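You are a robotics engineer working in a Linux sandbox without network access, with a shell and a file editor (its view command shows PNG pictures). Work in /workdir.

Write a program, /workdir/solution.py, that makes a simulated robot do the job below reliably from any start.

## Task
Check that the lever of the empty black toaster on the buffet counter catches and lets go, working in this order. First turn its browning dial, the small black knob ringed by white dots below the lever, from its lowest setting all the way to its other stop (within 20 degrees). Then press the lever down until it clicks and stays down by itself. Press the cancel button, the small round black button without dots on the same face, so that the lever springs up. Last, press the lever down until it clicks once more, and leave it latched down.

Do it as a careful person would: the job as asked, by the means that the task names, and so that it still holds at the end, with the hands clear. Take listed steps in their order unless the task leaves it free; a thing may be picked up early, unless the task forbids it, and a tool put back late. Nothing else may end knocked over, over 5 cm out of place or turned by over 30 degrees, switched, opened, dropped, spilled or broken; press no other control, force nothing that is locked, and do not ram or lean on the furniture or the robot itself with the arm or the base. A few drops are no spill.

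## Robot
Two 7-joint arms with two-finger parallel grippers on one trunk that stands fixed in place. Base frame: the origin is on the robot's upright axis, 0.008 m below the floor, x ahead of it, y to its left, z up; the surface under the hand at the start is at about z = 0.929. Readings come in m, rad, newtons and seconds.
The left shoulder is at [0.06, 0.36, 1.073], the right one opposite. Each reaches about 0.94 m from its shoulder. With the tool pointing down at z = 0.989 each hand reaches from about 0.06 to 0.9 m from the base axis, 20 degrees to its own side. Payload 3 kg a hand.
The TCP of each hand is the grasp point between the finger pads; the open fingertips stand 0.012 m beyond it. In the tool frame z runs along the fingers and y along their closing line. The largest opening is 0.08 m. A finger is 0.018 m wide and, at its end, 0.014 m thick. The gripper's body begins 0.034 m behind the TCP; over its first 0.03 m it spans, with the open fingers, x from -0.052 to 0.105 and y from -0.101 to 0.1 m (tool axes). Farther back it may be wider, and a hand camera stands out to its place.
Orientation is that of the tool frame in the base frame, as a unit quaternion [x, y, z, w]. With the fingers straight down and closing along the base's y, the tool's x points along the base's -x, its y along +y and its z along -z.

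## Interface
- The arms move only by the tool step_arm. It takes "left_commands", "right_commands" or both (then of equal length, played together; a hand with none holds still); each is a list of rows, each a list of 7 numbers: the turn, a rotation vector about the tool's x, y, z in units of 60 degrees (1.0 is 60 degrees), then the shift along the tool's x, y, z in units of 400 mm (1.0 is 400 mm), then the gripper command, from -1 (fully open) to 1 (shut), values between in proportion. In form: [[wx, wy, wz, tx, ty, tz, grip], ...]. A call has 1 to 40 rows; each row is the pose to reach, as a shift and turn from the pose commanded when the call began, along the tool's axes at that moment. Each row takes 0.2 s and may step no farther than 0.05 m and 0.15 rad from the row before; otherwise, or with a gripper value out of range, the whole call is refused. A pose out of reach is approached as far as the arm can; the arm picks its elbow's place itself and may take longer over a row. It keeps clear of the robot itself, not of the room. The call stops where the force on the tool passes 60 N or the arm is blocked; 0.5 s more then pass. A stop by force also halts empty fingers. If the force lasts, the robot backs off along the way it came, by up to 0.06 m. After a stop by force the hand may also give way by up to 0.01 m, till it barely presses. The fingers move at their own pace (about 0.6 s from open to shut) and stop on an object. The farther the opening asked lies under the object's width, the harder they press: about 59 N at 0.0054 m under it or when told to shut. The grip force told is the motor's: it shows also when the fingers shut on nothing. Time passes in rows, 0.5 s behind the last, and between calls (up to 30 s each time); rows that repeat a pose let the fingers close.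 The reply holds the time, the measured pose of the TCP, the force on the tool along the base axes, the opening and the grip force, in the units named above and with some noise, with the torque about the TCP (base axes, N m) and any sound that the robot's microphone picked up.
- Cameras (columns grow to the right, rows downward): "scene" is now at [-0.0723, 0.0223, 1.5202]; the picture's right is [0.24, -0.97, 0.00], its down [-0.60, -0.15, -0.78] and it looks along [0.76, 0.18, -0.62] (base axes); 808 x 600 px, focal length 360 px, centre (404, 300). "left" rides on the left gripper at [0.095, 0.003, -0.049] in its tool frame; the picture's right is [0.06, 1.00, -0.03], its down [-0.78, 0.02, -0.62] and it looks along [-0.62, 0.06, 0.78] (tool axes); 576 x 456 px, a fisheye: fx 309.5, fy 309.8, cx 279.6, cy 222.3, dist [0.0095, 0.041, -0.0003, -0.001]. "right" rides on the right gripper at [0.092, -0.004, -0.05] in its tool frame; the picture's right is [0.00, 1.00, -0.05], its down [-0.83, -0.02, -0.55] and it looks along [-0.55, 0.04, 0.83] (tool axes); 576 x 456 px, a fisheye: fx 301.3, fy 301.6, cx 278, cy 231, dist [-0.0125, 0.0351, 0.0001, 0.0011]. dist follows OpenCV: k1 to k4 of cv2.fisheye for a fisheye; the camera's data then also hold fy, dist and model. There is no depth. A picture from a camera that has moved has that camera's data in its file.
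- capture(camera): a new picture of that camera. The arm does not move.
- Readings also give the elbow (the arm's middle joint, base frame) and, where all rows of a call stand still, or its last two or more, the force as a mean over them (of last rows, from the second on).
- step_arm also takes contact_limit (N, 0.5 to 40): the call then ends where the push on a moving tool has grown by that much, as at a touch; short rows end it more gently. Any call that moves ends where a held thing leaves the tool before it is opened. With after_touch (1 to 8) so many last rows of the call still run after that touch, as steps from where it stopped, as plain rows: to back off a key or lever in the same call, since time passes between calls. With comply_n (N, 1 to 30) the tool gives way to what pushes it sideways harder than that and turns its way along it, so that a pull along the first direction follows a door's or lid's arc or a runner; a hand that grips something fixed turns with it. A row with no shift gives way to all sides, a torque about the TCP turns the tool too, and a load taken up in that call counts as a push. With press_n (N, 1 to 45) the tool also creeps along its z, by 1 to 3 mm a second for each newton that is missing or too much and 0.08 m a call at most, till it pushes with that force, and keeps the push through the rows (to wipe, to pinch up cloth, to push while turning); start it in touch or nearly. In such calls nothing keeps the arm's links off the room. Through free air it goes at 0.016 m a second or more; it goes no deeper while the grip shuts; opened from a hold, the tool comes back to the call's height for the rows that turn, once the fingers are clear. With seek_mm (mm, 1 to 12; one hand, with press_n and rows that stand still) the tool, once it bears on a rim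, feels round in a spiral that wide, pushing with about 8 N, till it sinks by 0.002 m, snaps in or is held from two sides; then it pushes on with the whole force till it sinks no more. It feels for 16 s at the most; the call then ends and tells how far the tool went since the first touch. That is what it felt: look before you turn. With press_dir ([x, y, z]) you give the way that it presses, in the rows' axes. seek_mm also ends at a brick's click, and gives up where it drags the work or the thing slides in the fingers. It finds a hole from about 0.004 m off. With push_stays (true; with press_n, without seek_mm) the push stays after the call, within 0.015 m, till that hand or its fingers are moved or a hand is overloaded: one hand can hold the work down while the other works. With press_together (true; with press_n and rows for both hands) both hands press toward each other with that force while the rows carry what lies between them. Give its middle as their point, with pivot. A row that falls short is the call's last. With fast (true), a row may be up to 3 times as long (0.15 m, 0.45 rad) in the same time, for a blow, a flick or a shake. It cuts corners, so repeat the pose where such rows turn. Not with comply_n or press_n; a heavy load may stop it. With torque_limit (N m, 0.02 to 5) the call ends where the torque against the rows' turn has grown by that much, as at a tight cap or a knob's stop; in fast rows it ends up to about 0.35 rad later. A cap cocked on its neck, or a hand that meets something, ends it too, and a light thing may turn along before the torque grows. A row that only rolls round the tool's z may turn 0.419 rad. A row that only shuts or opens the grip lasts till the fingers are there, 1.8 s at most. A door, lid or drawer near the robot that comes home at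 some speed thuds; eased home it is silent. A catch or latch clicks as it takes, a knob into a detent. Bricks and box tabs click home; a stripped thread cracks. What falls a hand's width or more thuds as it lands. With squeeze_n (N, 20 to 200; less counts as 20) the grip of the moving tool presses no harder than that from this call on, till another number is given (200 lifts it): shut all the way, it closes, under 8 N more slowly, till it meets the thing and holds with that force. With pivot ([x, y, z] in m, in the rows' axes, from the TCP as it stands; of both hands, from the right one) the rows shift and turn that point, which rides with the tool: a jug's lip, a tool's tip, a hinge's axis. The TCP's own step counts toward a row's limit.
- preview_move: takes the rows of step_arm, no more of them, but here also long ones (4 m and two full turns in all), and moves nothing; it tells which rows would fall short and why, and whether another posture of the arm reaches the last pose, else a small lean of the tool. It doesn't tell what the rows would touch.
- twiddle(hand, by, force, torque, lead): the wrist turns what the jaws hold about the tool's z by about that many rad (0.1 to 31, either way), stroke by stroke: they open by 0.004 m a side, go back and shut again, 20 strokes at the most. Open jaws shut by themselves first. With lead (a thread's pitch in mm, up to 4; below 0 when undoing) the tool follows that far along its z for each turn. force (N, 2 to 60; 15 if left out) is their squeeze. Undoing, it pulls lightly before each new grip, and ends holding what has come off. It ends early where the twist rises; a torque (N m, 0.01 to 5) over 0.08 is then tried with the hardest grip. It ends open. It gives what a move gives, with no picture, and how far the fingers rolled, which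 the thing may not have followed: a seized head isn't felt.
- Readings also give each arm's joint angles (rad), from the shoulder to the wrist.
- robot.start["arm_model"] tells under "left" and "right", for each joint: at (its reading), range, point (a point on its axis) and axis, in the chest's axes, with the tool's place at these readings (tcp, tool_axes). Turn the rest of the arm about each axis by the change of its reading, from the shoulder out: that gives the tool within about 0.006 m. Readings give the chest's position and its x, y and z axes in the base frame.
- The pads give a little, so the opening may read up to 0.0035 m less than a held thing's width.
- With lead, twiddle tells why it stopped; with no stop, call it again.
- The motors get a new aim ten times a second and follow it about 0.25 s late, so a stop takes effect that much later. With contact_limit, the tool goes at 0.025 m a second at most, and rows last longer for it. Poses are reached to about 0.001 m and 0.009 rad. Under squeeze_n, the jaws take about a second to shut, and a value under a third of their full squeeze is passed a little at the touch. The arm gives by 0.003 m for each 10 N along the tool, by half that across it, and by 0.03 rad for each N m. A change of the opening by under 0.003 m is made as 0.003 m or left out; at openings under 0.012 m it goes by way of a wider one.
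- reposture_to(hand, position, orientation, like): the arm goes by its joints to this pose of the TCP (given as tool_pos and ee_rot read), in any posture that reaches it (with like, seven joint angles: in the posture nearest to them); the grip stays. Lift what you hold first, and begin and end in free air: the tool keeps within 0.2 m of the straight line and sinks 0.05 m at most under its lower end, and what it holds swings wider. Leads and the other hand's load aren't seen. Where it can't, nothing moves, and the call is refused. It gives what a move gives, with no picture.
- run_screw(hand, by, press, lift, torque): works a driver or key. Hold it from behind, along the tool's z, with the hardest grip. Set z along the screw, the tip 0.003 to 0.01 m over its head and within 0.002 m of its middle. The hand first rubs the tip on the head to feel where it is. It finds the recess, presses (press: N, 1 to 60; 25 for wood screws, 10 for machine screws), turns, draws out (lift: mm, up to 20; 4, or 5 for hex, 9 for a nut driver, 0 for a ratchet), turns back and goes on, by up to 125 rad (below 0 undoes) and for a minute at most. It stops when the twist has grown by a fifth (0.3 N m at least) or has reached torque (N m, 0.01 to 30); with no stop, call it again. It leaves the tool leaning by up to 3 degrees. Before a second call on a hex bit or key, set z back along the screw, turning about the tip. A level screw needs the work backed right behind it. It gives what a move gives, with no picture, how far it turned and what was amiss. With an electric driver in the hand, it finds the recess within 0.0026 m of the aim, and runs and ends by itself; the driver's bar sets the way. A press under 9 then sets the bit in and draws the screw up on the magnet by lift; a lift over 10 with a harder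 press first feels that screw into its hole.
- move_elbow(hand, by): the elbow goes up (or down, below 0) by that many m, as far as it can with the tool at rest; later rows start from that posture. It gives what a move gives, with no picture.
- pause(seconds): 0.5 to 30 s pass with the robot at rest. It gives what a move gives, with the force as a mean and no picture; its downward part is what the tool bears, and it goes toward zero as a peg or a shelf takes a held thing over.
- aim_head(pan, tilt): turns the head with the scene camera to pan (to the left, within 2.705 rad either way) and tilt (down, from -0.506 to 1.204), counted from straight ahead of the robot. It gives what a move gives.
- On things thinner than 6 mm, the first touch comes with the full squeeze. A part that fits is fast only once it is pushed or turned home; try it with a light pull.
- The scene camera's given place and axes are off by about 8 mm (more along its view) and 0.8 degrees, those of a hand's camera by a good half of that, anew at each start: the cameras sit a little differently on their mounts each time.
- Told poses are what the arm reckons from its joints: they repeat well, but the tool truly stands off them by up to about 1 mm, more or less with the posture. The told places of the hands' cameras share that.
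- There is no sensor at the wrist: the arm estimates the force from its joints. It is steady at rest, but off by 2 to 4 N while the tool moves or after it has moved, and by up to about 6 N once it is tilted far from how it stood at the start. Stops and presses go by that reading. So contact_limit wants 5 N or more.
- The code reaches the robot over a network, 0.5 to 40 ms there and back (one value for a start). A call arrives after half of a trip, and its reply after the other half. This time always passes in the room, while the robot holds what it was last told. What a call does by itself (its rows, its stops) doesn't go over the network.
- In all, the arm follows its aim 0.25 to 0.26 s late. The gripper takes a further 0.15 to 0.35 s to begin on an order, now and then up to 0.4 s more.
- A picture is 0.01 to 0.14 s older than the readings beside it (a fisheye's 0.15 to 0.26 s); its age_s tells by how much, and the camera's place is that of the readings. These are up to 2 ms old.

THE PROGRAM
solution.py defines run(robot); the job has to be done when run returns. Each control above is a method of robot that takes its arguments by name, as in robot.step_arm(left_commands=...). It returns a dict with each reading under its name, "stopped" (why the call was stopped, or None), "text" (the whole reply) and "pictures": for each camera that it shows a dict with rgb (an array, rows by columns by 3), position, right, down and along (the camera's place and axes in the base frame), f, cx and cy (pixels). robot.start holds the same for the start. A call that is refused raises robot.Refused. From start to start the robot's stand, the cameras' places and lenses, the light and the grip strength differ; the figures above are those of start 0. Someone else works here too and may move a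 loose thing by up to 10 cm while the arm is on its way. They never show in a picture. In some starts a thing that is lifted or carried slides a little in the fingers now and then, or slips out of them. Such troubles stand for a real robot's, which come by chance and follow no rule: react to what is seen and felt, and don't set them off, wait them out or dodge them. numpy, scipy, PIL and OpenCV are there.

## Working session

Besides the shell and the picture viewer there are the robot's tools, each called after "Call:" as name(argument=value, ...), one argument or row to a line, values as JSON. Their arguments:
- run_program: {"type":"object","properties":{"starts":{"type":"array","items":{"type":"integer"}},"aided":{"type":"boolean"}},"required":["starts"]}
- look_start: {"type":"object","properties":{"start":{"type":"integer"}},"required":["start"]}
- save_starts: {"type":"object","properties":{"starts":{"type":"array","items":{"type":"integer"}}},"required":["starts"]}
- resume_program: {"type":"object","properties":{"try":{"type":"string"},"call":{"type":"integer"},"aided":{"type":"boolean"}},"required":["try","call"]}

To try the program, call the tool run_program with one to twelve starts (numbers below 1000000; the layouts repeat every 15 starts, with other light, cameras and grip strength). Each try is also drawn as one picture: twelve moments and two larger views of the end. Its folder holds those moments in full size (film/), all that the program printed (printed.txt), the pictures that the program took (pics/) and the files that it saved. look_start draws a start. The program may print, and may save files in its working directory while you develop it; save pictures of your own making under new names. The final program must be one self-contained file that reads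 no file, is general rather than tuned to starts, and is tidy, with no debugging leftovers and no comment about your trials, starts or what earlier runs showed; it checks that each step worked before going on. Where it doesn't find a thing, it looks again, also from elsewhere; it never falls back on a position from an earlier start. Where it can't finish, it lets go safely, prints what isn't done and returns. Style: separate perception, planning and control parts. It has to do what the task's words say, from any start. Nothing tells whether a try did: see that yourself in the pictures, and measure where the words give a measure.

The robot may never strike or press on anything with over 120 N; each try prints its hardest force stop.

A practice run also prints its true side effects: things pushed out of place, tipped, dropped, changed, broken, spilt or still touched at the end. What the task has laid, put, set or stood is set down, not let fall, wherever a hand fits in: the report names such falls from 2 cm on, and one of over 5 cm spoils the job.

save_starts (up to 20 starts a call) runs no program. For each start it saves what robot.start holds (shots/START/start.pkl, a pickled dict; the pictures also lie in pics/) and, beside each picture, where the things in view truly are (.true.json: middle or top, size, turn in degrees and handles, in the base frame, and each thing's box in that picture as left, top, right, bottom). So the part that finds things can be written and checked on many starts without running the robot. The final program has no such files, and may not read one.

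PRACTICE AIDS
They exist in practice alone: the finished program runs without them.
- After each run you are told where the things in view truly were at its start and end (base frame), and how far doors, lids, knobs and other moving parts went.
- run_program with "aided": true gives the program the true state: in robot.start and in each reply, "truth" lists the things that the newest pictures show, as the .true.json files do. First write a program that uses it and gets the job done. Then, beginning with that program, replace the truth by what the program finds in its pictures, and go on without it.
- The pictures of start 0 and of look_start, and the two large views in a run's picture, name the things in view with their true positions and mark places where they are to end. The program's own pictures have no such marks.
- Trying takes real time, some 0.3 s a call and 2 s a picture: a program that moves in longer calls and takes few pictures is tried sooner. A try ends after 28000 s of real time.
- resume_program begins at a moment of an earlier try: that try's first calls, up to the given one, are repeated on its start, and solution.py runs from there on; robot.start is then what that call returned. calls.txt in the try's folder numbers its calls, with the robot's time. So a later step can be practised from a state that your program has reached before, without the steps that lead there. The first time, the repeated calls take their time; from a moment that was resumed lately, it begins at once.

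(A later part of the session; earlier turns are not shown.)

```bash
cd /workdir; cat dev/s4_ctrl.py
```

```text
# =============================================================================
# Control
# =============================================================================

WRIST_PLAY = 2.5 * DEG  # by this much the knob falls short of each stroke
DEPARTURE_AT_WORK, DEPARTURE_AT_END = 2.8, 0.8  # how far the toaster may be out of place
LIGHT_SQUEEZE, STEADYING_FORCE = 20, 25  # newtons


class Hand:
    """Moves one hand and keeps its latest readings."""

    def __init__(self, robot, side):
        self.robot, self.side, self.reading = robot, side, robot.pause(seconds=0.5)
        self.arm = ArmModel(robot.start, side)
        self.planner = Planner(self.arm)
        self.aim, self.asked_opening = self.pose, self.opening
        self.trail = []  # the poses and postures that its routes came through

    @property
    def pose(self):
        return Pose(np.array(self.reading[self.side + "_tool_pos"]),
                    Rotation.from_quat(self.reading[self.side + "_ee_rot"]).as_matrix())

    @property
    def posture(self):
        return np.array(self.reading[self.side + "_joint angles"])

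    @property
    def opening(self):
        return self.reading[self.side + "_opening"]

    @property
    def heard(self):
        return str(self.reading.get("heard", ""))

    def picture(self):
        self.reading = self.robot.pause(seconds=0.5)  # pictures lag behind the readings
        return self.robot.capture(camera=self.side)["pictures"][self.side]

    def move(self, goal, step=0.01, turn_step=0.12, **options):
        """Go straight to a pose, by at most `step` and `turn_step` a row. False if stopped on the way."""
        poses = self.aim.steps_to(goal, step, turn_step)
        return all(self._step(poses[first:first + 40], **options) for first in range(0, len(poses), 40))

    def grip(self, opening, squeeze=LIGHT_SQUEEZE):
        if opening != self.asked_opening:
            self.asked_opening = opening
            self._step([self.aim], squeeze_n=squeeze)

    def bear_down(self, force):
        """Push down on what the fingers touch, till the hand is next moved."""
        self._step([self.aim] * 10, press_n=force, press_dir=(-Z @ self.aim.axes).tolist(), push_stays=True)

    def approach(self, room, ways):
        """Go to the beginning of the best of these ways, and give that way."""
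        for passed_over in (0, 1, 4, 9):
            way, route = next(islice(self.planner.approaches(room, self.posture, ways), passed_over, None), (None, None))
            if way is None:
                break
            for goal, posture in zip([*map(self.arm.pose, route[:-1]), room.toaster.pose(way.poses[0])], route):
                origin = self.pose, self.posture
                if not self._reposture(goal, posture):
                    break
                self.trail.append(origin)
            else:
                self.grip(way.opening)
                return way
        raise OutOfReach(f"the {self.side} arm finds no free way to the toaster")

    def retrace(self):
        while self.trail:
            self._reposture(*self.trail.pop())

    def _step(self, poses, **options):
        grip = np.clip(1 - 2 * self.asked_opening / WIDEST, -1, 1)
        rows = np.array([[*rotvec(self.aim.axes.T @ pose.axes) / (60 * DEG),
                          *(pose.position - self.aim.position) @ self.aim.axes / 0.4, grip] for pose in poses])
        return self._note(self.robot.step_arm(**{self.side + "_commands": rows.tolist()}, **options), poses[-1])

    def _reposture(self, goal, posture):
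        """Go to a pose by the joints, in about this posture. False if the arm refuses."""
        try:
            reading = self.robot.reposture_to(hand=self.side, position=goal.position.tolist(), like=posture.tolist(),
                                              orientation=Rotation.from_matrix(goal.axes).as_quat().tolist())
        except self.robot.Refused:
            return False
        if not self._note(reading, goal):
            raise Unfinished(f"the {self.side} arm was stopped on its way")
        return True

    def _note(self, reading, goal):
        self.reading = reading
        self.aim = self.pose if reading["stopped"] else goal
        return not reading["stopped"]


class Job:
    """The steps of the job. Each checks its own outcome and raises Unfinished if that is wrong."""

    def __init__(self, robot):
        self.robot = robot
        self.hand = self.tracker = None
        self.neighbours = ()
        self.changes_of_hand = 0
        self.squeeze = LIGHT_SQUEEZE  # grows when something slips
        self.home = None  # where the toaster stood before the robot moved it
        self.way_out = None  # the shift that takes the hand back to free air

    @property
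    def toaster(self):
        return self.tracker.place

    @property
    def room(self):
        return Room(self.toaster, self.neighbours)

    # ---- getting about ----

    def approach(self, ways):
        """Bring the working hand to the best of these ways. Gives its poses in the base frame."""
        return [self.toaster.pose(pose) for pose in self.hand.approach(self.room, ways).poses]

    def go_in(self, pose):
        """The last stretch up to the toaster, given up at any touch."""
        self.way_out = self.hand.aim.position - pose.position
        if not self.hand.move(pose, contact_limit=7):
            raise Unfinished("the hand met something on its way in")

    def back_out(self):
        """Let go and draw back the way that the hand came in."""
        if self.way_out is not None:
            if self.hand.opening > self.hand.asked_opening + 0.003:
                self.hand.grip(CLEAR_OPENING)
            self.hand.move(self.hand.aim.shifted(self.way_out))
            self.tracker.expect(self.toaster, 0.003)
            self.way_out = None

    def withdraw(self):
        self.approach(self.hand.planner.viewpoints(self.room, 0.0, 0.33))

    # ---- looking ----

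    def spot_toaster(self):
        """Find the toaster with the head's camera, the hands drawn out of its view."""
        for side, y in (("left", 0.58), ("right", -0.58)):
            hand = Hand(self.robot, side)
            hand.move(Pose(np.array([0.3, y, 1.37]), hand.aim.axes), step=0.04)
        for pan, tilt in ((0.05, 0.55), (0.35, 0.45), (-0.3, 0.45), (0.8, 0.55), (-0.8, 0.55)):
            self.robot.aim_head(pan=pan, tilt=tilt)
            view = View(self.robot.capture(camera="scene")["pictures"]["scene"])
            place = find_toaster(view, ROUGH_COUNTER_Z, height_errors=(-0.025, 0, 0.025))
            if place:
                return place
        raise NotSeen("the toaster is nowhere to be seen")

    def overlook(self, place):
        """Take pictures of the toaster from above, starting from its rough place. Gives tracker and pictures."""
        pictures, tracker = [], None
        for side in (0, 1, -1) * 2:
            self.hand.approach(Room(place, ((UNSEEN, replace(place, yaw=0.0)),)), survey_ways(place, side))
            picture = self.hand.picture()
            if tracker is None:
                found = find_toaster(View(picture), place.z, place.world(PLATE_CENTRE)[:2], (0.3, 0.3))
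                tracker = found and ToasterTracker(found)
            if tracker and tracker.add(picture, 0.012):
                pictures, place = [*pictures, picture], tracker.place
            else:
                pictures, tracker = [], None
            if len(pictures) == 3:
                return tracker, pictures
        raise NotSeen("the hand's camera doesn't find the toaster")

    def survey(self):
        """Find the toaster and its neighbours afresh, and how the working hand's camera sits."""
        if self.tracker:
            self.approach(survey_ways(self.toaster, 0))
            self.tracker = None
        place = self.spot_toaster()
        self.hand = Hand(self.robot, sides_by_preference(self.robot.start, place)[self.changes_of_hand % 2])
        self.tracker, pictures = self.overlook(place)
        self.neighbours = find_neighbours([*map(self.tracker.view, pictures)], self.toaster)
        pictures.append(self.look(distance=0.28, search=0.012).picture)
        for roll in (-55 * DEG, 55 * DEG):
            with suppress(NotSeen, OutOfReach):  # these views only refine the mount
                pictures.append(self.look(roll, search=0.012).picture)
        pictures.append(self.look(search=0.012).picture)
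        self.neighbours = find_neighbours([*map(self.tracker.view, pictures)], self.toaster)

    def look(self, roll=0.0, distance=0.18, search=0.008):
        """Look at the control face, if need be from a second place, and note where the toaster is."""
        ways = self.hand.planner.viewpoints(self.room, roll, distance)
        for _ in range(2):
            tried = self.hand.approach(self.room, ways).poses[0].position
            picture = self.hand.picture()
            if self.tracker.add(picture, search):
                return self.tracker.view(picture)
            self.tracker.expect(self.toaster, search)
            ways = [way for way in ways if np.linalg.norm(way.poses[0].position - tried) > 0.04]
        raise NotSeen("the toaster is not where it was")

    def sees_lever_down(self):
        return lever_is_down(self.look(), self.toaster)

    # ---- making room ----

    def make_room(self, tasks, farthest):
        """See that the hand has room for the tasks, with the toaster no farther out of place than given."""
        for tries_left in (4, 3, 2, 1, 0):
            shift = self.hand.planner.shift(self.room, self.home or self.toaster, tasks, farthest)
            if shift is not None and not any(shift):
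                return
            if shift is None or not tries_left or self.sees_lever_down():
                raise OutOfReach("the toaster can't be placed so that the hand has room")
            angle, pull = shift
            self.home = self.home or self.toaster
            if angle or pull > 0:
                self.lead_toaster(angle, max(pull, 0))
            else:
                self.push_toaster(-pull)
            self.look(distance=0.28, search=0.012)

    def lead_toaster(self, angle, pull):
        """Take the weight of the toaster's front by the raised lever's tab, and lead it along."""
        _, grasp, *path, set_down, _ = self.approach(list(leading_ways(angle, pull)))
        self.go_in(grasp)
        self.hand.grip(0, self.squeeze)
        for pose, place in zip(path, led(self.toaster, angle, pull)):
            if abs(self.hand.opening - LEVER_SIZE[2] - 0.002) > 0.006 or not self.hand.move(pose, contact_limit=30):
                self.hand.move(self.hand.aim.shifted((set_down.position - self.hand.aim.position) * Z))
                self.squeeze += 15
                raise Unfinished("the toaster doesn't follow the fingers")
            self.tracker.expect(place, 0.005)
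        self.hand.move(set_down)
        self.back_out()

    def push_toaster(self, distance):
        _, near, end, _ = self.approach(list(pushing_ways(distance)))
        self.go_in(near)
        if not self.hand.move(end, contact_limit=35):
            raise Unfinished("the toaster doesn't slide back")
        self.tracker.expect(led(self.toaster, 0, -distance)[-1], 0.01)
        self.back_out()

    # ---- the dial ----

    def turn_dial(self):
        """Turn the knob clockwise till its pointer is seen at the far stop."""
        for squeeze in (LIGHT_SQUEEZE, 30, 45, None):
            missing = DIAL_RANGE - dial_angle(self.look(), self.toaster)
            if missing < 8 * DEG:
                return
            if squeeze is None:
                raise Unfinished("the dial doesn't go to its stop")
            self.make_room((DIAL_WAYS, CANCEL_WAYS, LEVER_WAYS), DEPARTURE_AT_WORK)
            self.twist_knob(missing + 6 * DEG, squeeze)

    def twist_knob(self, angle, squeeze):
        """Turn the knob by an angle in short strokes. At its stop the pinch slips or the torque ends it."""
        _, first, _, _ = self.approach(DIAL_WAYS)
        strokes = int(np.ceil(angle / (STROKE - WRIST_PLAY)))
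        last = first.turned(self.toaster.axes[:, 0], angle / strokes + WRIST_PLAY, self.toaster.world(DIAL))
        self.go_in(first)
        for _ in range(strokes):
            self.hand.grip(CLEAR_OPENING)
            self.hand.move(first)
            self.hand.grip(0, squeeze)
            holds = abs(self.hand.opening - DIAL_DIAMETER) < 0.005
            if not (holds and self.hand.move(last, turn_step=0.05, torque_limit=0.6)):
                break
        self.back_out()

    # ---- the lever ----

    def latch(self, tasks=(CANCEL_WAYS, LEVER_WAYS), farthest=DEPARTURE_AT_WORK):
        """Press the lever all the way down till it is seen to stay there."""
        for extra in (0.002, 0.005, 0.008, None):
            if self.sees_lever_down():
                return
            if extra is None:
                raise Unfinished("the lever doesn't stay down")
            self.make_room(tasks, farthest)
            _, above, bottom, lifted, _ = self.approach(LEVER_WAYS)
            self.go_in(above)
            got_down = self.hand.move(bottom.shifted(-extra * Z), contact_limit=40)
            self.hand.move(lifted if got_down else above)
            self.back_out()

    def latch_in_place(self):
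        """Latch the lever with the toaster back at its place."""
        self.latch((LEVER_WAYS,), DEPARTURE_AT_END)
        if departure(self.toaster, self.home) > 1:
            print("Not done: the toaster is not back where it stood at first.")

    # ---- the cancel button ----

    def cancel(self):
        """Press the button till the lever is seen to be up. A stiff button pushes an unheld toaster away."""
        for press, depth in ((self.press_button, 0.008), (self.press_button_steadied, 0.016),
                             (self.tap_button, 0.007), (self.tap_button, 0.012)):
            self.latch()
            _, touch, _ = self.approach(CANCEL_WAYS)
            self.home = self.home or self.toaster
            with suppress(OutOfReach):
                press(touch, depth)
            if not self.sees_lever_down():
                return
        raise Unfinished("the lever doesn't spring up")

    def press_button(self, touch, deepest):
        """Push on bit by bit, till one bit after the lever pops."""
        inward = self.toaster.axes[:, 0]
        self.go_in(touch.shifted(-0.003 * inward))
        for depth in np.arange(0.002, deepest + 0.001, 0.002):
            popped = "pop" in self.hand.heard
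            if not self.hand.move(touch.shifted(depth * inward)) or popped:
                break
        self.leave_button(touch)

    def press_button_steadied(self, touch, deepest):
        """Press the button while the other hand holds the toaster down."""
        helper = Hand(self.robot, "left" if self.hand.side == "right" else "right")
        room = replace(self.room, other_arm=tuple(self.hand.arm.bulk(self.hand.posture[None], True)[0]))
        with ExitStack() as afterwards:
            afterwards.callback(helper.retrace)
            above, on = map(self.toaster.pose, helper.approach(room, STEADYING_WAYS).poses)
            afterwards.callback(helper.move, above)
            if helper.move(on.shifted(-0.01 * Z), contact_limit=7) or helper.pose.position[2] > on.position[2] + 0.01:
                raise Unfinished("the other hand doesn't come to rest on the toaster")
            helper.bear_down(STEADYING_FORCE)
            self.press_button(touch, deepest)

    def tap_button(self, touch, depth):
        """Press the button so briskly that the toaster's own mass holds against it."""
        inward = self.toaster.axes[:, 0]
        self.go_in(touch.shifted(-0.003 * inward))
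        self.hand.move(touch.shifted((depth - 0.045) * inward))
        self.hand.move(touch.shifted(depth * inward), step=0.05)
        self.leave_button(touch)

    def leave_button(self, touch):
        """Note how far the finger has pushed the toaster along, and draw back."""
        pushed = (self.hand.pose.position - touch.position) @ self.toaster.axes[:, 0] - CANCEL_TRAVEL / 2
        x, y, _ = self.toaster.world(max(pushed, 0) * X)
        self.tracker.expect(replace(self.toaster, x=x, y=y), 0)
        self.back_out()


def run(robot):
    job = Job(robot)
    steps = [("turn the dial to its stop", job.turn_dial),
             ("latch the lever", job.latch),
             ("release it with the cancel button", job.cancel),
             ("latch it again with the toaster in its place", job.latch_in_place),
             ("withdraw the hand", job.withdraw)]
    for _ in range(6):
        try:
            job.survey()
            while steps:
                steps[0][1]()
                del steps[0]
            print("Done: the dial is at its stop and the lever latched, let go and latched again.")
            return
        except (Unfinished, robot.Refused) as trouble:
            print(f"Interrupted: {trouble}.")
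            job.back_out()
            job.changes_of_hand += isinstance(trouble, OutOfReach)
    print("Not done: " + "; ".join(name for name, _ in steps) + ".")
```

Call:
run_program(
  starts=[15,20,25,29,8,18],
  aided=true,
)

```text
start 15: the program ran to its end; ended at 246 s after 147 calls; force stops 0; side effects: none; picture: runs/024_start15/film.png
truly, at the start (base frame, m): toaster browning dial middle [0.813, 0.307, 0.966], turned to 0.0 degrees (shut 0.0, open 250.0); toaster lever middle [0.903, 0.376, 1.055], slid to -0.0 (shut 0.0, open 0.076)
truly, at the end (base frame, m): toaster browning dial middle [0.774, 0.354, 0.966], turned to 250.0 degrees (shut 0.0, open 250.0); toaster lever middle [0.876, 0.402, 0.979], slid to 0.0754 (shut 0.0, open 0.076); toaster cancel button middle [0.767, 0.414, 0.966], slid to -0.0 (shut 0.0, open 0.002); microwave door middle [0.74, 0.016, 1.082], turned to 0.0 degrees (shut 0.0, open 100.0); toaster middle [0.907, 0.407, 1.023], turned -80.0 degrees; tea caddy middle [0.789, 0.613, 0.991], turned -78.0 degrees; wire tea rack middle [0.788, 0.613, 1.051], turned -78.0 degrees; breakfast plate middle [0.877, 0.109, 1.231], turned -119.0 degrees; breakfast plate middle [0.877, 0.109, 1.238], turned -122.0 degrees; breakfast plate middle [0.878, 0.108, 1.245], turned -124.0 degrees; breakfast plate middle [0.878, 0.11, 1.251], turned -118.0 degrees; stirrer drawer middle [0.732, 0.48, 0.765], slid to 0.0 (shut 0.0, open 0.38)
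truly, parts that move: toaster browning dial turns from 0 (shut) to 250 (open) degrees: 0 at the start, 0 to 250 on the way, 250 at the end; toaster lever slides from 0 (shut) to 76 (open) mm: -0 at the start, -0 to 75.6 on the way, 75.4 at the end; microwave door turns from 0 (shut) to 100 (open) degrees: 0 at the start, 0 to 0 on the way, 0 at the end; toaster cancel button slides from 0 (shut) to 2 (open) mm: -0 at the start, -0 to 1.3 on the way, -0 at the end; stirrer drawer slides from 0 (shut) to 380 (open) mm: 0 at the start, 0 to 0 on the way, 0 at the end; microwave turntable turns from 0 (shut) to 90 (open) degrees: 0 at the start, 0 to 0 on the way, 0 at the end
Done: the dial is at its stop and the lever latched, let go and latched again.

start 20: the program ran to its end; ended at 341 s after 205 calls; force stops 0; side effects: none; picture: runs/024_start20/film.png
truly, at the start (base frame, m): toaster browning dial middle [0.728, 0.171, 0.966], turned to 0.0 degrees (shut 0.0, open 250.0); toaster lever middle [0.793, 0.264, 1.054], slid to -0.0 (shut 0.0, open 0.076); microwave door middle [0.616, -0.083, 1.081], turned to 0.0 degrees (shut 0.0, open 100.0); dispenser napkin middle [0.759, -0.236, 1.317], its own corners [[0.704, -0.162, 1.317], [0.702, -0.301, 1.318], [0.81, -0.308, 1.318], [0.812, -0.169, 1.319]], 100% lying open; napkin dispenser middle [0.759, -0.233, 1.307], turned -89.0 degrees; dispenser napkin middle [0.763, -0.236, 1.316], its own corners [[0.708, -0.162, 1.316], [0.706, -0.301, 1.316], [0.814, -0.308, 1.318], [0.816, -0.169, 1.316]], 100% lying open; wrapped napkin refill middle [0.759, -0.233, 1.277], turned -89.0 degrees; tea caddy middle [0.674, 0.5, 0.988], turned -65.0 degrees; wire tea rack middle [0.674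, 0.5, 1.044], turned -65.0 degrees; tea sachet middle [0.623, 0.514, 0.943], turned -65.0 degrees; tea sachet middle [0.652, 0.451, 0.943], turned -66.0 degrees; microwave time dial middle [0.593, -0.333, 1.087], turned to 0.0 degrees (shut 0.0, open 330.0)
truly, at the end (base frame, m): toaster browning dial middle [0.677, 0.221, 0.966], turned to 250.0 degrees (shut 0.0, open 250.0); toaster lever middle [0.764, 0.294, 0.978], slid to 0.0754 (shut 0.0, open 0.076); toaster cancel button middle [0.656, 0.277, 0.966], slid to -0.0 (shut 0.0, open 0.002); microwave door middle [0.616, -0.083, 1.081], turned to 0.0 degrees (shut 0.0, open 100.0); toaster middle [0.793, 0.307, 1.023], turned -65.0 degrees; microwave turntable middle [0.797, -0.09, 0.976], turned to 0.0 degrees (shut 0.0, open 90.0); breakfast plate middle [0.839, 0.016, 1.23], turned -142.0 degrees; breakfast plate middle [0.838, 0.016, 1.237], turned -145.0 degrees; breakfast plate middle [0.839, 0.016, 1.244], turned -147.0 degrees; stirrer drawer middle [0.619, 0.381, 0.764], slid to 0.0 (shut 0.0, open 0.38); breakfast plate middle [0.839, 0.017, 1.25], turned -141.0 degrees; tea caddy middle [0.674, 0.5, 0.988], turned -65.0 degrees; wire tea rack middle [0.674, 0.5, 1.044], turned -65.0 degrees
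truly, parts that move: toaster browning dial turns from 0 (shut) to 250 (open) degrees: 0 at the start, 0 to 250 on the way, 250 at the end; toaster lever slides from 0 (shut) to 76 (open) mm: -0 at the start, -0 to 75.4 on the way, 75.4 at the end; microwave door turns from 0 (shut) to 100 (open) degrees: 0 at the start, 0 to 0 on the way, 0 at the end; microwave time dial turns from 0 (shut) to 330 (open) degrees: 0 at the start, 0 to 0 on the way, 0 at the end; microwave turntable turns from 0 (shut) to 90 (open) degrees: 0 at the start, 0 to 0 on the way, 0 at the end; toaster cancel button slides from 0 (shut) to 2 (open) mm: -0 at the start, -0 to 2 on the way, -0 at the end; stirrer drawer slides from 0 (shut) to 380 (open) mm: 0 at the start, 0 to 0 on the way, 0 at the end; microwave stop button slides from 0 (shut) to 2 (open) mm: -0 at the start, -0 to -0 on the way, -0 at the end
Done: the dial is at its stop and the lever latched, let go and latched again.

start 25: the program ran to its end; ended at 274 s after 161 calls; force stops 0; side effects: none; picture: runs/024_start25/film.png
truly, at the start (base frame, m): toaster browning dial middle [0.676, -0.016, 0.967], turned to 0.0 degrees (shut 0.0, open 250.0); toaster lever middle [0.752, 0.069, 1.055], slid to -0.0 (shut 0.0, open 0.076); toaster cancel button middle [0.647, 0.036, 0.967], slid to -0.0 (shut 0.0, open 0.002); breakfast plate middle [0.753, -0.191, 1.252], turned -74.0 degrees; breakfast plate middle [0.753, -0.192, 1.245], turned -80.0 degrees; breakfast plate middle [0.753, -0.192, 1.238], turned -78.0 degrees; breakfast plate middle [0.753, -0.192, 1.232], turned -75.0 degrees; microwave door middle [0.612, -0.295, 1.082], turned to 0.0 degrees (shut 0.0, open 100.0); wrapped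 napkin refill middle [0.767, -0.433, 1.278], turned -85.0 degrees; dispenser napkin middle [0.767, -0.436, 1.318], its own corners [[0.707, -0.367, 1.318], [0.716, -0.505, 1.319], [0.823, -0.504, 1.319], [0.815, -0.365, 1.32]], 100% lying open; napkin dispenser middle [0.767, -0.433, 1.308], turned -85.0 degrees; dispenser napkin middle [0.771, -0.435, 1.317], its own corners [[0.711, -0.366, 1.317], [0.72, -0.505, 1.317], [0.827, -0.503, 1.319], [0.819, -0.365, 1.317]], 100% lying open; tea caddy middle [0.679, 0.278, 0.988], turned -49.0 degrees; wire tea rack middle [0.679, 0.278, 1.041], turned -49.0 degrees; tea sachet middle [0.626, 0.276, 0.943], turned -50.0 degrees; microwave time dial middle [0.609, -0.546, 1.088], turned to 0.0 degrees (shut 0.0, open 330.0)
truly, at the end (base frame, m): toaster browning dial middle [0.649, 0.004, 0.967], turned to 250.0 degrees (shut 0.0, open 250.0); toaster lever middle [0.729, 0.084, 0.98], slid to 0.0754 (shut 0.0, open 0.076); toaster cancel button middle [0.622, 0.057, 0.967], slid to -0.0 (shut 0.0, open 0.002); microwave door middle [0.612, -0.295, 1.082], turned to 0.0 degrees (shut 0.0, open 100.0); breakfast plate middle [0.753, -0.192, 1.232], turned -75.0 degrees; breakfast plate middle [0.753, -0.192, 1.238], turned -78.0 degrees; breakfast plate middle [0.753, -0.192, 1.245], turned -80.0 degrees; breakfast plate middle [0.753, -0.191, 1.252], turned -74.0 degrees; toaster middle [0.755, 0.1, 1.024], turned -60.0 degrees; microwave turntable middle [0.793, -0.287, 0.977], turned to 0.0 degrees (shut 0.0, open 90.0); microwave time dial middle [0.609, -0.546, 1.088], turned to 0.0 degrees (shut 0.0, open 330.0); stirrer drawer middle [0.578, 0.168, 0.766], slid to 0.0 (shut 0.0, open 0.38)
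truly, parts that move: toaster browning dial turns from 0 (shut) to 250 (open) degrees: 0 at the start, 0 to 250 on the way, 250 at the end; toaster lever slides from 0 (shut) to 76 (open) mm: -0 at the start, -0 to 75.4 on the way, 75.4 at the end; toaster cancel button slides from 0 (shut) to 2 (open) mm: -0 at the start, -0 to 1.9 on the way, -0 at the end; microwave door turns from 0 (shut) to 100 (open) degrees: 0 at the start, 0 to 0 on the way, 0 at the end; microwave time dial turns from 0 (shut) to 330 (open) degrees: 0 at the start, 0 to 0 on the way, 0 at the end; microwave turntable turns from 0 (shut) to 90 (open) degrees: 0 at the start, 0 to 0 on the way, 0 at the end; microwave stop button slides from 0 (shut) to 2 (open) mm: -0 at the start, -0 to -0 on the way, -0 at the end; stirrer drawer slides from 0 (shut) to 380 (open) mm: 0 at the start, 0 to 0 on the way, 0 at the end
Done: the dial is at its stop and the lever latched, let go and latched again.

start 29: the program ran to its end; ended at 313 s after 183 calls; force stops 0; side effects: none; picture: runs/024_start29/film.png
truly, at the start (base frame, m): toaster browning dial middle [0.636, 0.118, 0.959], turned to 0.0 degrees (shut 0.0, open 250.0); toaster lever middle [0.739, 0.071, 1.048], slid to -0.0 (shut 0.0, open 0.076); microwave door middle [0.61, -0.324, 1.075], turned to 0.0 degrees (shut 0.0, open 100.0); breakfast plate middle [0.832, -0.202, 1.244], turned -107.0 degrees; breakfast plate middle [0.832, -0.203, 1.238], turned -113.0 degrees; breakfast plate middle [0.832, -0.203, 1.231], turned -112.0 degrees; breakfast plate middle [0.832, -0.203, 1.224], turned -108.0 degrees; tea caddy middle [0.619, 0.284, 0.983], turned -80.0 degrees; wire tea rack middle [0.618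, 0.284, 1.033], turned -80.0 degrees; tea sachet middle [0.573, 0.309, 0.936], turned -81.0 degrees; tea sachet middle [0.584, 0.244, 0.936], turned -81.0 degrees; jam portion middle [0.527, 0.473, 0.949], turned 5.0 degrees; toaster middle [0.762, 0.051, 1.016], turned -130.0 degrees; tea sachet middle [0.654, 0.323, 0.936], turned -81.0 degrees; jam portion middle [0.582, 0.479, 0.949], turned 7.0 degrees; tea sachet middle [0.665, 0.258, 0.936], turned -80.0 degrees
truly, at the end (base frame, m): toaster browning dial middle [0.607, 0.1, 0.959], turned to 250.0 degrees (shut 0.0, open 250.0); toaster lever middle [0.714, 0.063, 0.972], slid to 0.0754 (shut 0.0, open 0.076); toaster cancel button middle [0.644, 0.148, 0.959], slid to -0.0 (shut 0.0, open 0.002); tea caddy middle [0.619, 0.284, 0.983], turned -80.0 degrees; wire tea rack middle [0.618, 0.284, 1.033], turned -80.0 degrees; tea sachet middle [0.573, 0.309, 0.936], turned -81.0 degrees; tea sachet middle [0.665, 0.258, 0.936], turned -80.0 degrees; tea sachet middle [0.654, 0.323, 0.936], turned -81.0 degrees; toaster middle [0.74, 0.046, 1.016], turned -124.0 degrees; jam bin middle [0.548, 0.553, 0.995], turned 5.0 degrees; jam portion middle [0.577, 0.53, 0.949], turned 4.0 degrees; microwave time dial middle [0.608, -0.575, 1.081], turned to 0.0 degrees (shut 0.0, open 330.0); stirrer drawer middle [0.574, 0.139, 0.758], slid to 0.0 (shut 0.0, open 0.38); wire bin rack middle [0.684, 0.566, 1.027], turned -85.0 degrees
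truly, parts that move: toaster browning dial turns from 0 (shut) to 250 (open) degrees: 0 at the start, 0 to 250 on the way, 250 at the end; toaster lever slides from 0 (shut) to 76 (open) mm: -0 at the start, -0 to 75.4 on the way, 75.4 at the end; microwave door turns from 0 (shut) to 100 (open) degrees: 0 at the start, 0 to 0 on the way, 0 at the end; microwave time dial turns from 0 (shut) to 330 (open) degrees: 0 at the start, 0 to 0 on the way, 0 at the end; toaster cancel button slides from 0 (shut) to 2 (open) mm: -0 at the start, -0 to 2 on the way, -0 at the end; stirrer drawer slides from 0 (shut) to 380 (open) mm: 0 at the start, 0 to 0 on the way, 0 at the end; microwave turntable turns from 0 (shut) to 90 (open) degrees: 0 at the start, 0 to 0 on the way, 0 at the end
Done: the dial is at its stop and the lever latched, let go and latched again.

start 8: the program ran to its end; ended at 283 s after 170 calls; force stops 0; side effects: none; picture: runs/024_start8/film.png
truly, at the start (base frame, m): toaster browning dial middle [0.654, -0.066, 0.963], turned to 0.0 degrees (shut 0.0, open 250.0); toaster lever middle [0.751, -0.007, 1.051], slid to -0.0 (shut 0.0, open 0.076); toaster cancel button middle [0.641, -0.007, 0.963], slid to -0.0 (shut 0.0, open 0.002); tea caddy middle [0.683, 0.214, 0.987], turned -86.0 degrees; wire tea rack middle [0.683, 0.214, 1.04], turned -86.0 degrees; microwave door middle [0.588, -0.356, 1.078], turned to 0.0 degrees (shut 0.0, open 100.0); tea sachet middle [0.641, 0.244, 0.94], turned -86.0 degrees; tea sachet middle [0.644, 0.177, 0.94], turned -87.0 degrees; breakfast plate middle [0.797, -0.278, 1.247], turned -56.0 degrees; breakfast plate middle [0.798, -0.279, 1.241], turned -62.0 degrees;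 breakfast plate middle [0.797, -0.279, 1.234], turned -60.0 degrees; breakfast plate middle [0.797, -0.279, 1.228], turned -56.0 degrees; butter bin middle [0.833, 0.517, 1.185], turned -2.0 degrees; tea sachet middle [0.722, 0.25, 0.94], turned -86.0 degrees; tea sachet middle [0.726, 0.183, 0.94], turned -87.0 degrees; jam portion middle [0.604, 0.444, 0.953], turned -2.0 degrees
truly, at the end (base frame, m): toaster browning dial middle [0.63, -0.021, 0.963], turned to 250.0 degrees (shut 0.0, open 250.0); toaster lever middle [0.737, 0.019, 0.976], slid to 0.0754 (shut 0.0, open 0.076); toaster cancel button middle [0.629, 0.039, 0.963], slid to -0.0 (shut 0.0, open 0.002); tea sachet middle [0.644, 0.177, 0.94], turned -87.0 degrees; microwave door middle [0.588, -0.356, 1.078], turned to 0.0 degrees (shut 0.0, open 100.0); toaster middle [0.768, 0.021, 1.02], turned -85.0 degrees; tea caddy middle [0.683, 0.214, 0.987], turned -86.0 degrees; wire tea rack middle [0.683, 0.214, 1.04], turned -86.0 degrees; tea sachet middle [0.641, 0.244, 0.94], turned -86.0 degrees; tea sachet middle [0.726, 0.183, 0.94], turned -87.0 degrees; stirrer drawer middle [0.608, 0.107, 0.762], slid to 0.0 (shut 0.0, open 0.38)
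truly, parts that move: toaster browning dial turns from 0 (shut) to 250 (open) degrees: 0 at the start, 0 to 250 on the way, 250 at the end; toaster lever slides from 0 (shut) to 76 (open) mm: -0 at the start, -0 to 75.4 on the way, 75.4 at the end; toaster cancel button slides from 0 (shut) to 2 (open) mm: -0 at the start, -0 to 1.1 on the way, -0 at the end; microwave door turns from 0 (shut) to 100 (open) degrees: 0 at the start, 0 to 0 on the way, 0 at the end; microwave time dial turns from 0 (shut) to 330 (open) degrees: 0 at the start, 0 to 0 on the way, 0 at the end; microwave turntable turns from 0 (shut) to 90 (open) degrees: 0 at the start, 0 to 0 on the way, 0 at the end; stirrer drawer slides from 0 (shut) to 380 (open) mm: 0 at the start, 0 to 0 on the way, 0 at the end
Done: the dial is at its stop and the lever latched, let go and latched again.

start 18: the program ran to its end; ended at 228 s after 147 calls; force stops 0; side effects: none; picture: runs/024_start18/film.png
truly, at the start (base frame, m): toaster browning dial middle [0.618, 0.018, 0.964], turned to 0.0 degrees (shut 0.0, open 250.0); toaster lever middle [0.713, 0.081, 1.052], slid to -0.0 (shut 0.0, open 0.076); toaster cancel button middle [0.603, 0.076, 0.964], slid to -0.0 (shut 0.0, open 0.002); microwave door middle [0.581, -0.299, 1.079], turned to 0.0 degrees (shut 0.0, open 100.0); breakfast plate middle [0.813, -0.184, 1.248], turned -39.0 degrees; breakfast plate middle [0.814, -0.184, 1.242], turned -45.0 degrees; breakfast plate middle [0.814, -0.184, 1.235], turned -43.0 degrees; breakfast plate middle [0.814, -0.184, 1.229], turned -40.0 degrees; tea caddy middle [0.641, 0.318, 0.986], turned -82.0 degrees; wire tea rack middle [0.64, 0.318, 1.05], turned -82.0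 degrees; napkin dispenser middle [0.735, -0.438, 1.296], turned -85.0 degrees; dispenser napkin middle [0.735, -0.441, 1.306], its own corners [[0.675, -0.371, 1.306], [0.684, -0.51, 1.306], [0.791, -0.509, 1.307], [0.783, -0.371, 1.307]], 100% lying open; wrapped napkin refill middle [0.735, -0.438, 1.269], turned -85.0 degrees; dispenser napkin middle [0.739, -0.441, 1.305], its own corners [[0.679, -0.371, 1.305], [0.687, -0.51, 1.305], [0.795, -0.509, 1.306], [0.787, -0.37, 1.305]], 100% lying open; wrapped napkin bundle middle [0.735, -0.438, 1.394], turned -85.0 degrees; tea sachet middle [0.605, 0.28, 0.941], turned -83.0 degrees
truly, at the end (base frame, m): toaster browning dial middle [0.596, 0.042, 0.964], turned to 250.0 degrees (shut 0.0, open 250.0); toaster lever middle [0.697, 0.094, 0.977], slid to 0.0754 (shut 0.0, open 0.076); toaster cancel button middle [0.588, 0.102, 0.964], slid to -0.0 (shut 0.0, open 0.002); toaster middle [0.728, 0.101, 1.021], turned -78.0 degrees; microwave door middle [0.581, -0.299, 1.079], turned to 0.0 degrees (shut 0.0, open 100.0); tea sachet middle [0.605, 0.28, 0.941], turned -83.0 degrees; stirrer drawer middle [0.55, 0.164, 0.763], slid to 0.0 (shut 0.0, open 0.38); tea caddy middle [0.641, 0.318, 0.986], turned -82.0 degrees; tea sachet middle [0.596, 0.343, 0.941], turned -82.0 degrees; wire tea rack middle [0.64, 0.318, 1.05], turned -82.0 degrees; tea sachet middle [0.686, 0.291, 0.941], turned -82.0 degrees
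truly, parts that move: toaster browning dial turns from 0 (shut) to 250 (open) degrees: 0 at the start, 0 to 250 on the way, 250 at the end; toaster lever slides from 0 (shut) to 76 (open) mm: -0 at the start, -0 to 75.4 on the way, 75.4 at the end; toaster cancel button slides from 0 (shut) to 2 (open) mm: -0 at the start, -0 to 1.5 on the way, -0 at the end; microwave door turns from 0 (shut) to 100 (open) degrees: 0 at the start, 0 to 0 on the way, 0 at the end; microwave time dial turns from 0 (shut) to 330 (open) degrees: 0 at the start, 0 to 0 on the way, 0 at the end; microwave turntable turns from 0 (shut) to 90 (open) degrees: 0 at the start, 0 to 0 on the way, 0 at the end; stirrer drawer slides from 0 (shut) to 380 (open) mm: 0 at the start, 0 to 0 on the way, 0 at the end
Done: the dial is at its stop and the lever latched, let go and latched again.
```

```bash
cd /workdir; python dev/rep.py 024; ls runs/024_start20; cat runs/024_start20/calls.txt | cut -c1-140 | sed -n 1,210p | awk 'NR%3==0' | head -80
```

```text
8 D0/0.0 (-10,10)0.00 ^ (0,0)0.55 D252/250.0 ^ (0,0)0.54 v v v v STOP pop HELD ^ ^ (0,0)0.48 v | F26 sc0.10 [0.7 0.6 0.2 0.5]
15 D0/0.0 (-12,20)0.00 ^ (0,0)0.63 D255/250.0 ^ (0,0)0.64 v v pop ^ ^ (0,0)0.61 v | F18 sc0.09 [1.  1.  0.9 0.7]
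18 D0/0.0 (-6,10)0.00 ^ (0,0)0.36 D253/250.0 ^ (0,0)0.36 v v pop ^ ^ (0,0)0.35 v | F12 sc0.10 [1.2 0.8 0.2 0.4]
20 D-2/0.0 (-26,50)0.00 ^ (0,0)1.57 D251/250.0 ^ (0,0)1.57 v v pop ^ ^ (14,-40)1.57 ^ (-4,-50)1.31 ^ (0,-50)1.44 ^ (0,0)0.66 v | F12 sc0.11 [0.9 0.4 1.2 0.5]
25 D2/0.0 (-8,110)0.00 ^ (0,0)2.26 D251/250.0 ^ (0,0)2.26 v v pop ^ ^ (0,-100)2.25 ^ (0,0)0.53 v | F15 sc0.10 [0.9 0.9 0.8 0.4]
29 D-2/0.0 (32,10)0.00 ^ (0,0)1.48 D248/250.0 ^ (0,0)1.48 v v pop ^ ^ (-26,0)1.46 ^ (0,0)0.44 v | F12 sc0.09 [0.8 1.2 0.6 0.6]
calls.txt
film
film.png
log.pkl
o.txt
pics
printed.txt
solution.py
3 3.8 s pause
6 8.2 s capture
9 19.7 s step_arm
12 22.9 s reposture_to
15 25.9 s reposture_to
18 28.7 s capture
21 43.8 s reposture_to
24 47.1 s pause
27 50.4 s pause
30 53.5 s reposture_to
33 57.5 s pause
36 60.6 s reposture_to
39 62.7 s capture
42 88.2 s capture
45 97.9 s capture
48 104.1 s reposture_to
51 109.9 s step_arm
54 114.9 s step_arm
57 121.1 s step_arm
60 125.5 s step_arm
63 129.8 s pause
66 133.8 s step_arm
69 138.8 s step_arm
72 143.1 s step_arm
75 148.3 s step_arm
78 153.6 s step_arm
81 159.4 s step_arm
84 163.9 s step_arm
87 169.1 s step_arm
90 174.4 s step_arm
93 180.2 s step_arm
96 184.4 s step_arm
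99 189.5 s step_arm
102 194.7 s step_arm
105 200.5 s step_arm
108 204.7 s reposture_to
111 206.8 s reposture_to
114 210.0 s reposture_to
117 218.4 s step_arm
120 222.1 s reposture_to
123 224.2 s capture
126 226.3 s capture
129 232.5 s step_arm
132 235.1 s step_arm
135 239.1 s pause
138 241.1 s pause
141 246.8 s pause
144 250.5 s reposture_to
147 255.6 s step_arm
150 259.2 s step_arm
153 263.5 s step_arm
156 268.6 s reposture_to
159 273.9 s reposture_to
162 277.4 s reposture_to
165 283.5 s step_arm
168 285.7 s step_arm
171 287.9 s step_arm
174 292.8 s reposture_to
177 295.5 s capture
180 301.5 s capture
183 308.1 s step_arm
186 313.7 s reposture_to
189 317.6 s reposture_to
192 319.7 s capture
195 324.6 s reposture_to
198 333.2 s step_arm
201 336.9 s reposture_to
204 339.2 s capture
```

View /workdir/runs/024_start20/film.png

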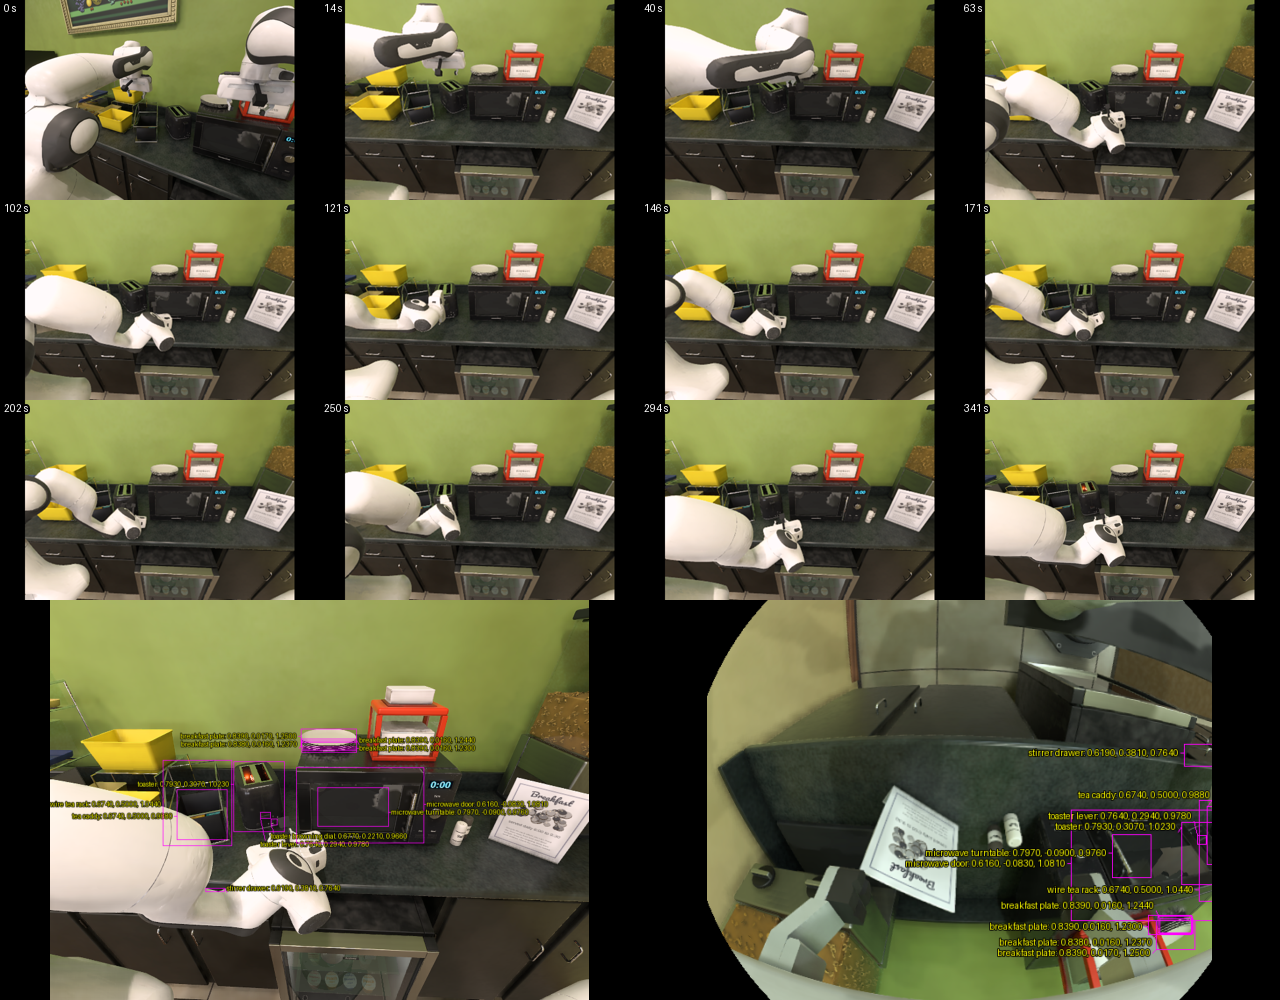

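```bash
cd /workdir; for s in 20 25 29 15; do echo == $s; grep -E "^(SHIFT|LOOK|EXPECT)" runs/024_start$s/o.txt | sed -E 's/err \[[^]]*\]//; s/mnt.*//' | awk '/^SHIFT/{print prev; print; n=0; on=($0!~/\(0, 0\)/)} /^EXPECT/{e=$0} /^LOOK/{if(on){print e; print; on=0}; prev=$0}' | grep -v -B0 "xxxx" | cut -c1-100 | awk '!seen[$0]++' | head -24; done; python -m pyflakes --version; python -m flake8 --version; python -m pycodestyle --version
```

```text
== 20
LOOK 7 True 8  at [713.06 197.86 926.89  39.49] 
SHIFT (-26, 50) dep 0.00 [[], [], [21]]

LOOK 8 True 8  at [712.99 197.9  926.92  39.47] 
LOOK 9 True 8  at [613.55 279.2  926.94  14.53] 
SHIFT (0, 0) dep 1.57 [[1], [0], [0]]
LOOK 11 True 8  at [613.36 279.14 926.94  14.38] 
SHIFT (0, 0) dep 1.57 [[0], [0]]
LOOK 15 True 8  at [613.61 279.32 926.96  14.28] 
SHIFT (14, -40) dep 1.57 [[0]]
EXPECT [614.81 279.56 926.95  14.46]
LOOK 16 True 8  at [613.66 279.37 926.96  14.23] 
LOOK 17 True 8  at [632.68 217.1  926.96  28.01] 
SHIFT (-4, -50) dep 1.31 [[5]]
EXPECT [636.6  220.3  926.96  28.23]
LOOK 18 True 8  at [632.78 217.18 926.94  27.9 ] 
LOOK 19 True 8  at [622.01 231.76 926.94  23.95] 
SHIFT (0, -50) dep 1.44 [[4]]
EXPECT [624.85 233.51 926.94  23.9 ]
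LOOK 20 True 8  at [622.19 231.82 926.92  23.82] 
LOOK 21 True 8  at [670.35 251.   926.92  24.4 ] 
SHIFT (0, 0) dep 0.66 [[4]]
== 25
LOOK 7 True 8  at [664.31  12.28 928.28  33.11] 
SHIFT (-8, 110) dep 0.00 [[], [], [15]]

LOOK 8 True 8  at [664.3   12.28 928.31  33.11] 
LOOK 9 True 8  at [549.76  -9.28 928.33  28.09] 
SHIFT (0, 0) dep 2.26 [[4], [0], [0]]
LOOK 11 True 8  at [549.96  -8.85 928.34  28.13] 
SHIFT (0, 0) dep 2.26 [[0], [0]]
LOOK 15 True 8  at [550.05  -8.96 928.34  27.97] 
SHIFT (0, -100) dep 2.25 [[0]]
EXPECT [550.84  -8.53 928.35  28.24]
LOOK 16 True 8  at [550.08  -8.94 928.34  27.95] 
LOOK 17 True 8  at [638.45  32.19 928.35  30.18] 
SHIFT (0, 0) dep 0.53 [[5]]
== 29
LOOK 7 True 6  at [659.48 138.96 921.3  -40.55] 
SHIFT (32, 10) dep 0.00 [[], [], [49]]

LOOK 8 True 6  at [659.37 139.   921.42 -40.61] 
LOOK 9 True 8  at [586.65  12.53 921.44  -9.38] 
SHIFT (0, 0) dep 1.48 [[0], [2], [0]]
LOOK 11 True 8  at [586.67  12.76 921.47  -9.69] 
SHIFT (0, 0) dep 1.48 [[2], [0]]
LOOK 15 True 8  at [586.76  12.68 921.52  -9.13] 
SHIFT (-26, 0) dep 1.46 [[0]]
EXPECT [587.91  12.37 921.5   -9.51]
LOOK 16 True 8  at [586.74  12.71 921.54  -9.09] 
LOOK 17 True 41  at [628.75 122.88 921.53 -34.42] 
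SHIFT (0, 0) dep 0.44 [[23]]
== 15
LOOK 7 True 8  at [806.48 338.21 927.19  22.02] 
SHIFT (-12, 20) dep 0.00 [[], [2], [5]]

LOOK 8 True 8  at [806.57 338.24 927.13  22.  ] 
LOOK 9 True 8  at [773.95 385.36 927.13   9.81] 
SHIFT (0, 0) dep 0.63 [[6], [5], [1]]
LOOK 11 True 8  at [773.56 385.28 927.13   9.81] 
SHIFT (0, 0) dep 0.64 [[5], [1]]
LOOK 15 True 8  at [774.   385.61 927.12   9.27] 
SHIFT (0, 0) dep 0.61 [[1]]
python3.13: No module named pyflakes
python3.13: No module named flake8
python3.13: No module named pycodestyle
```

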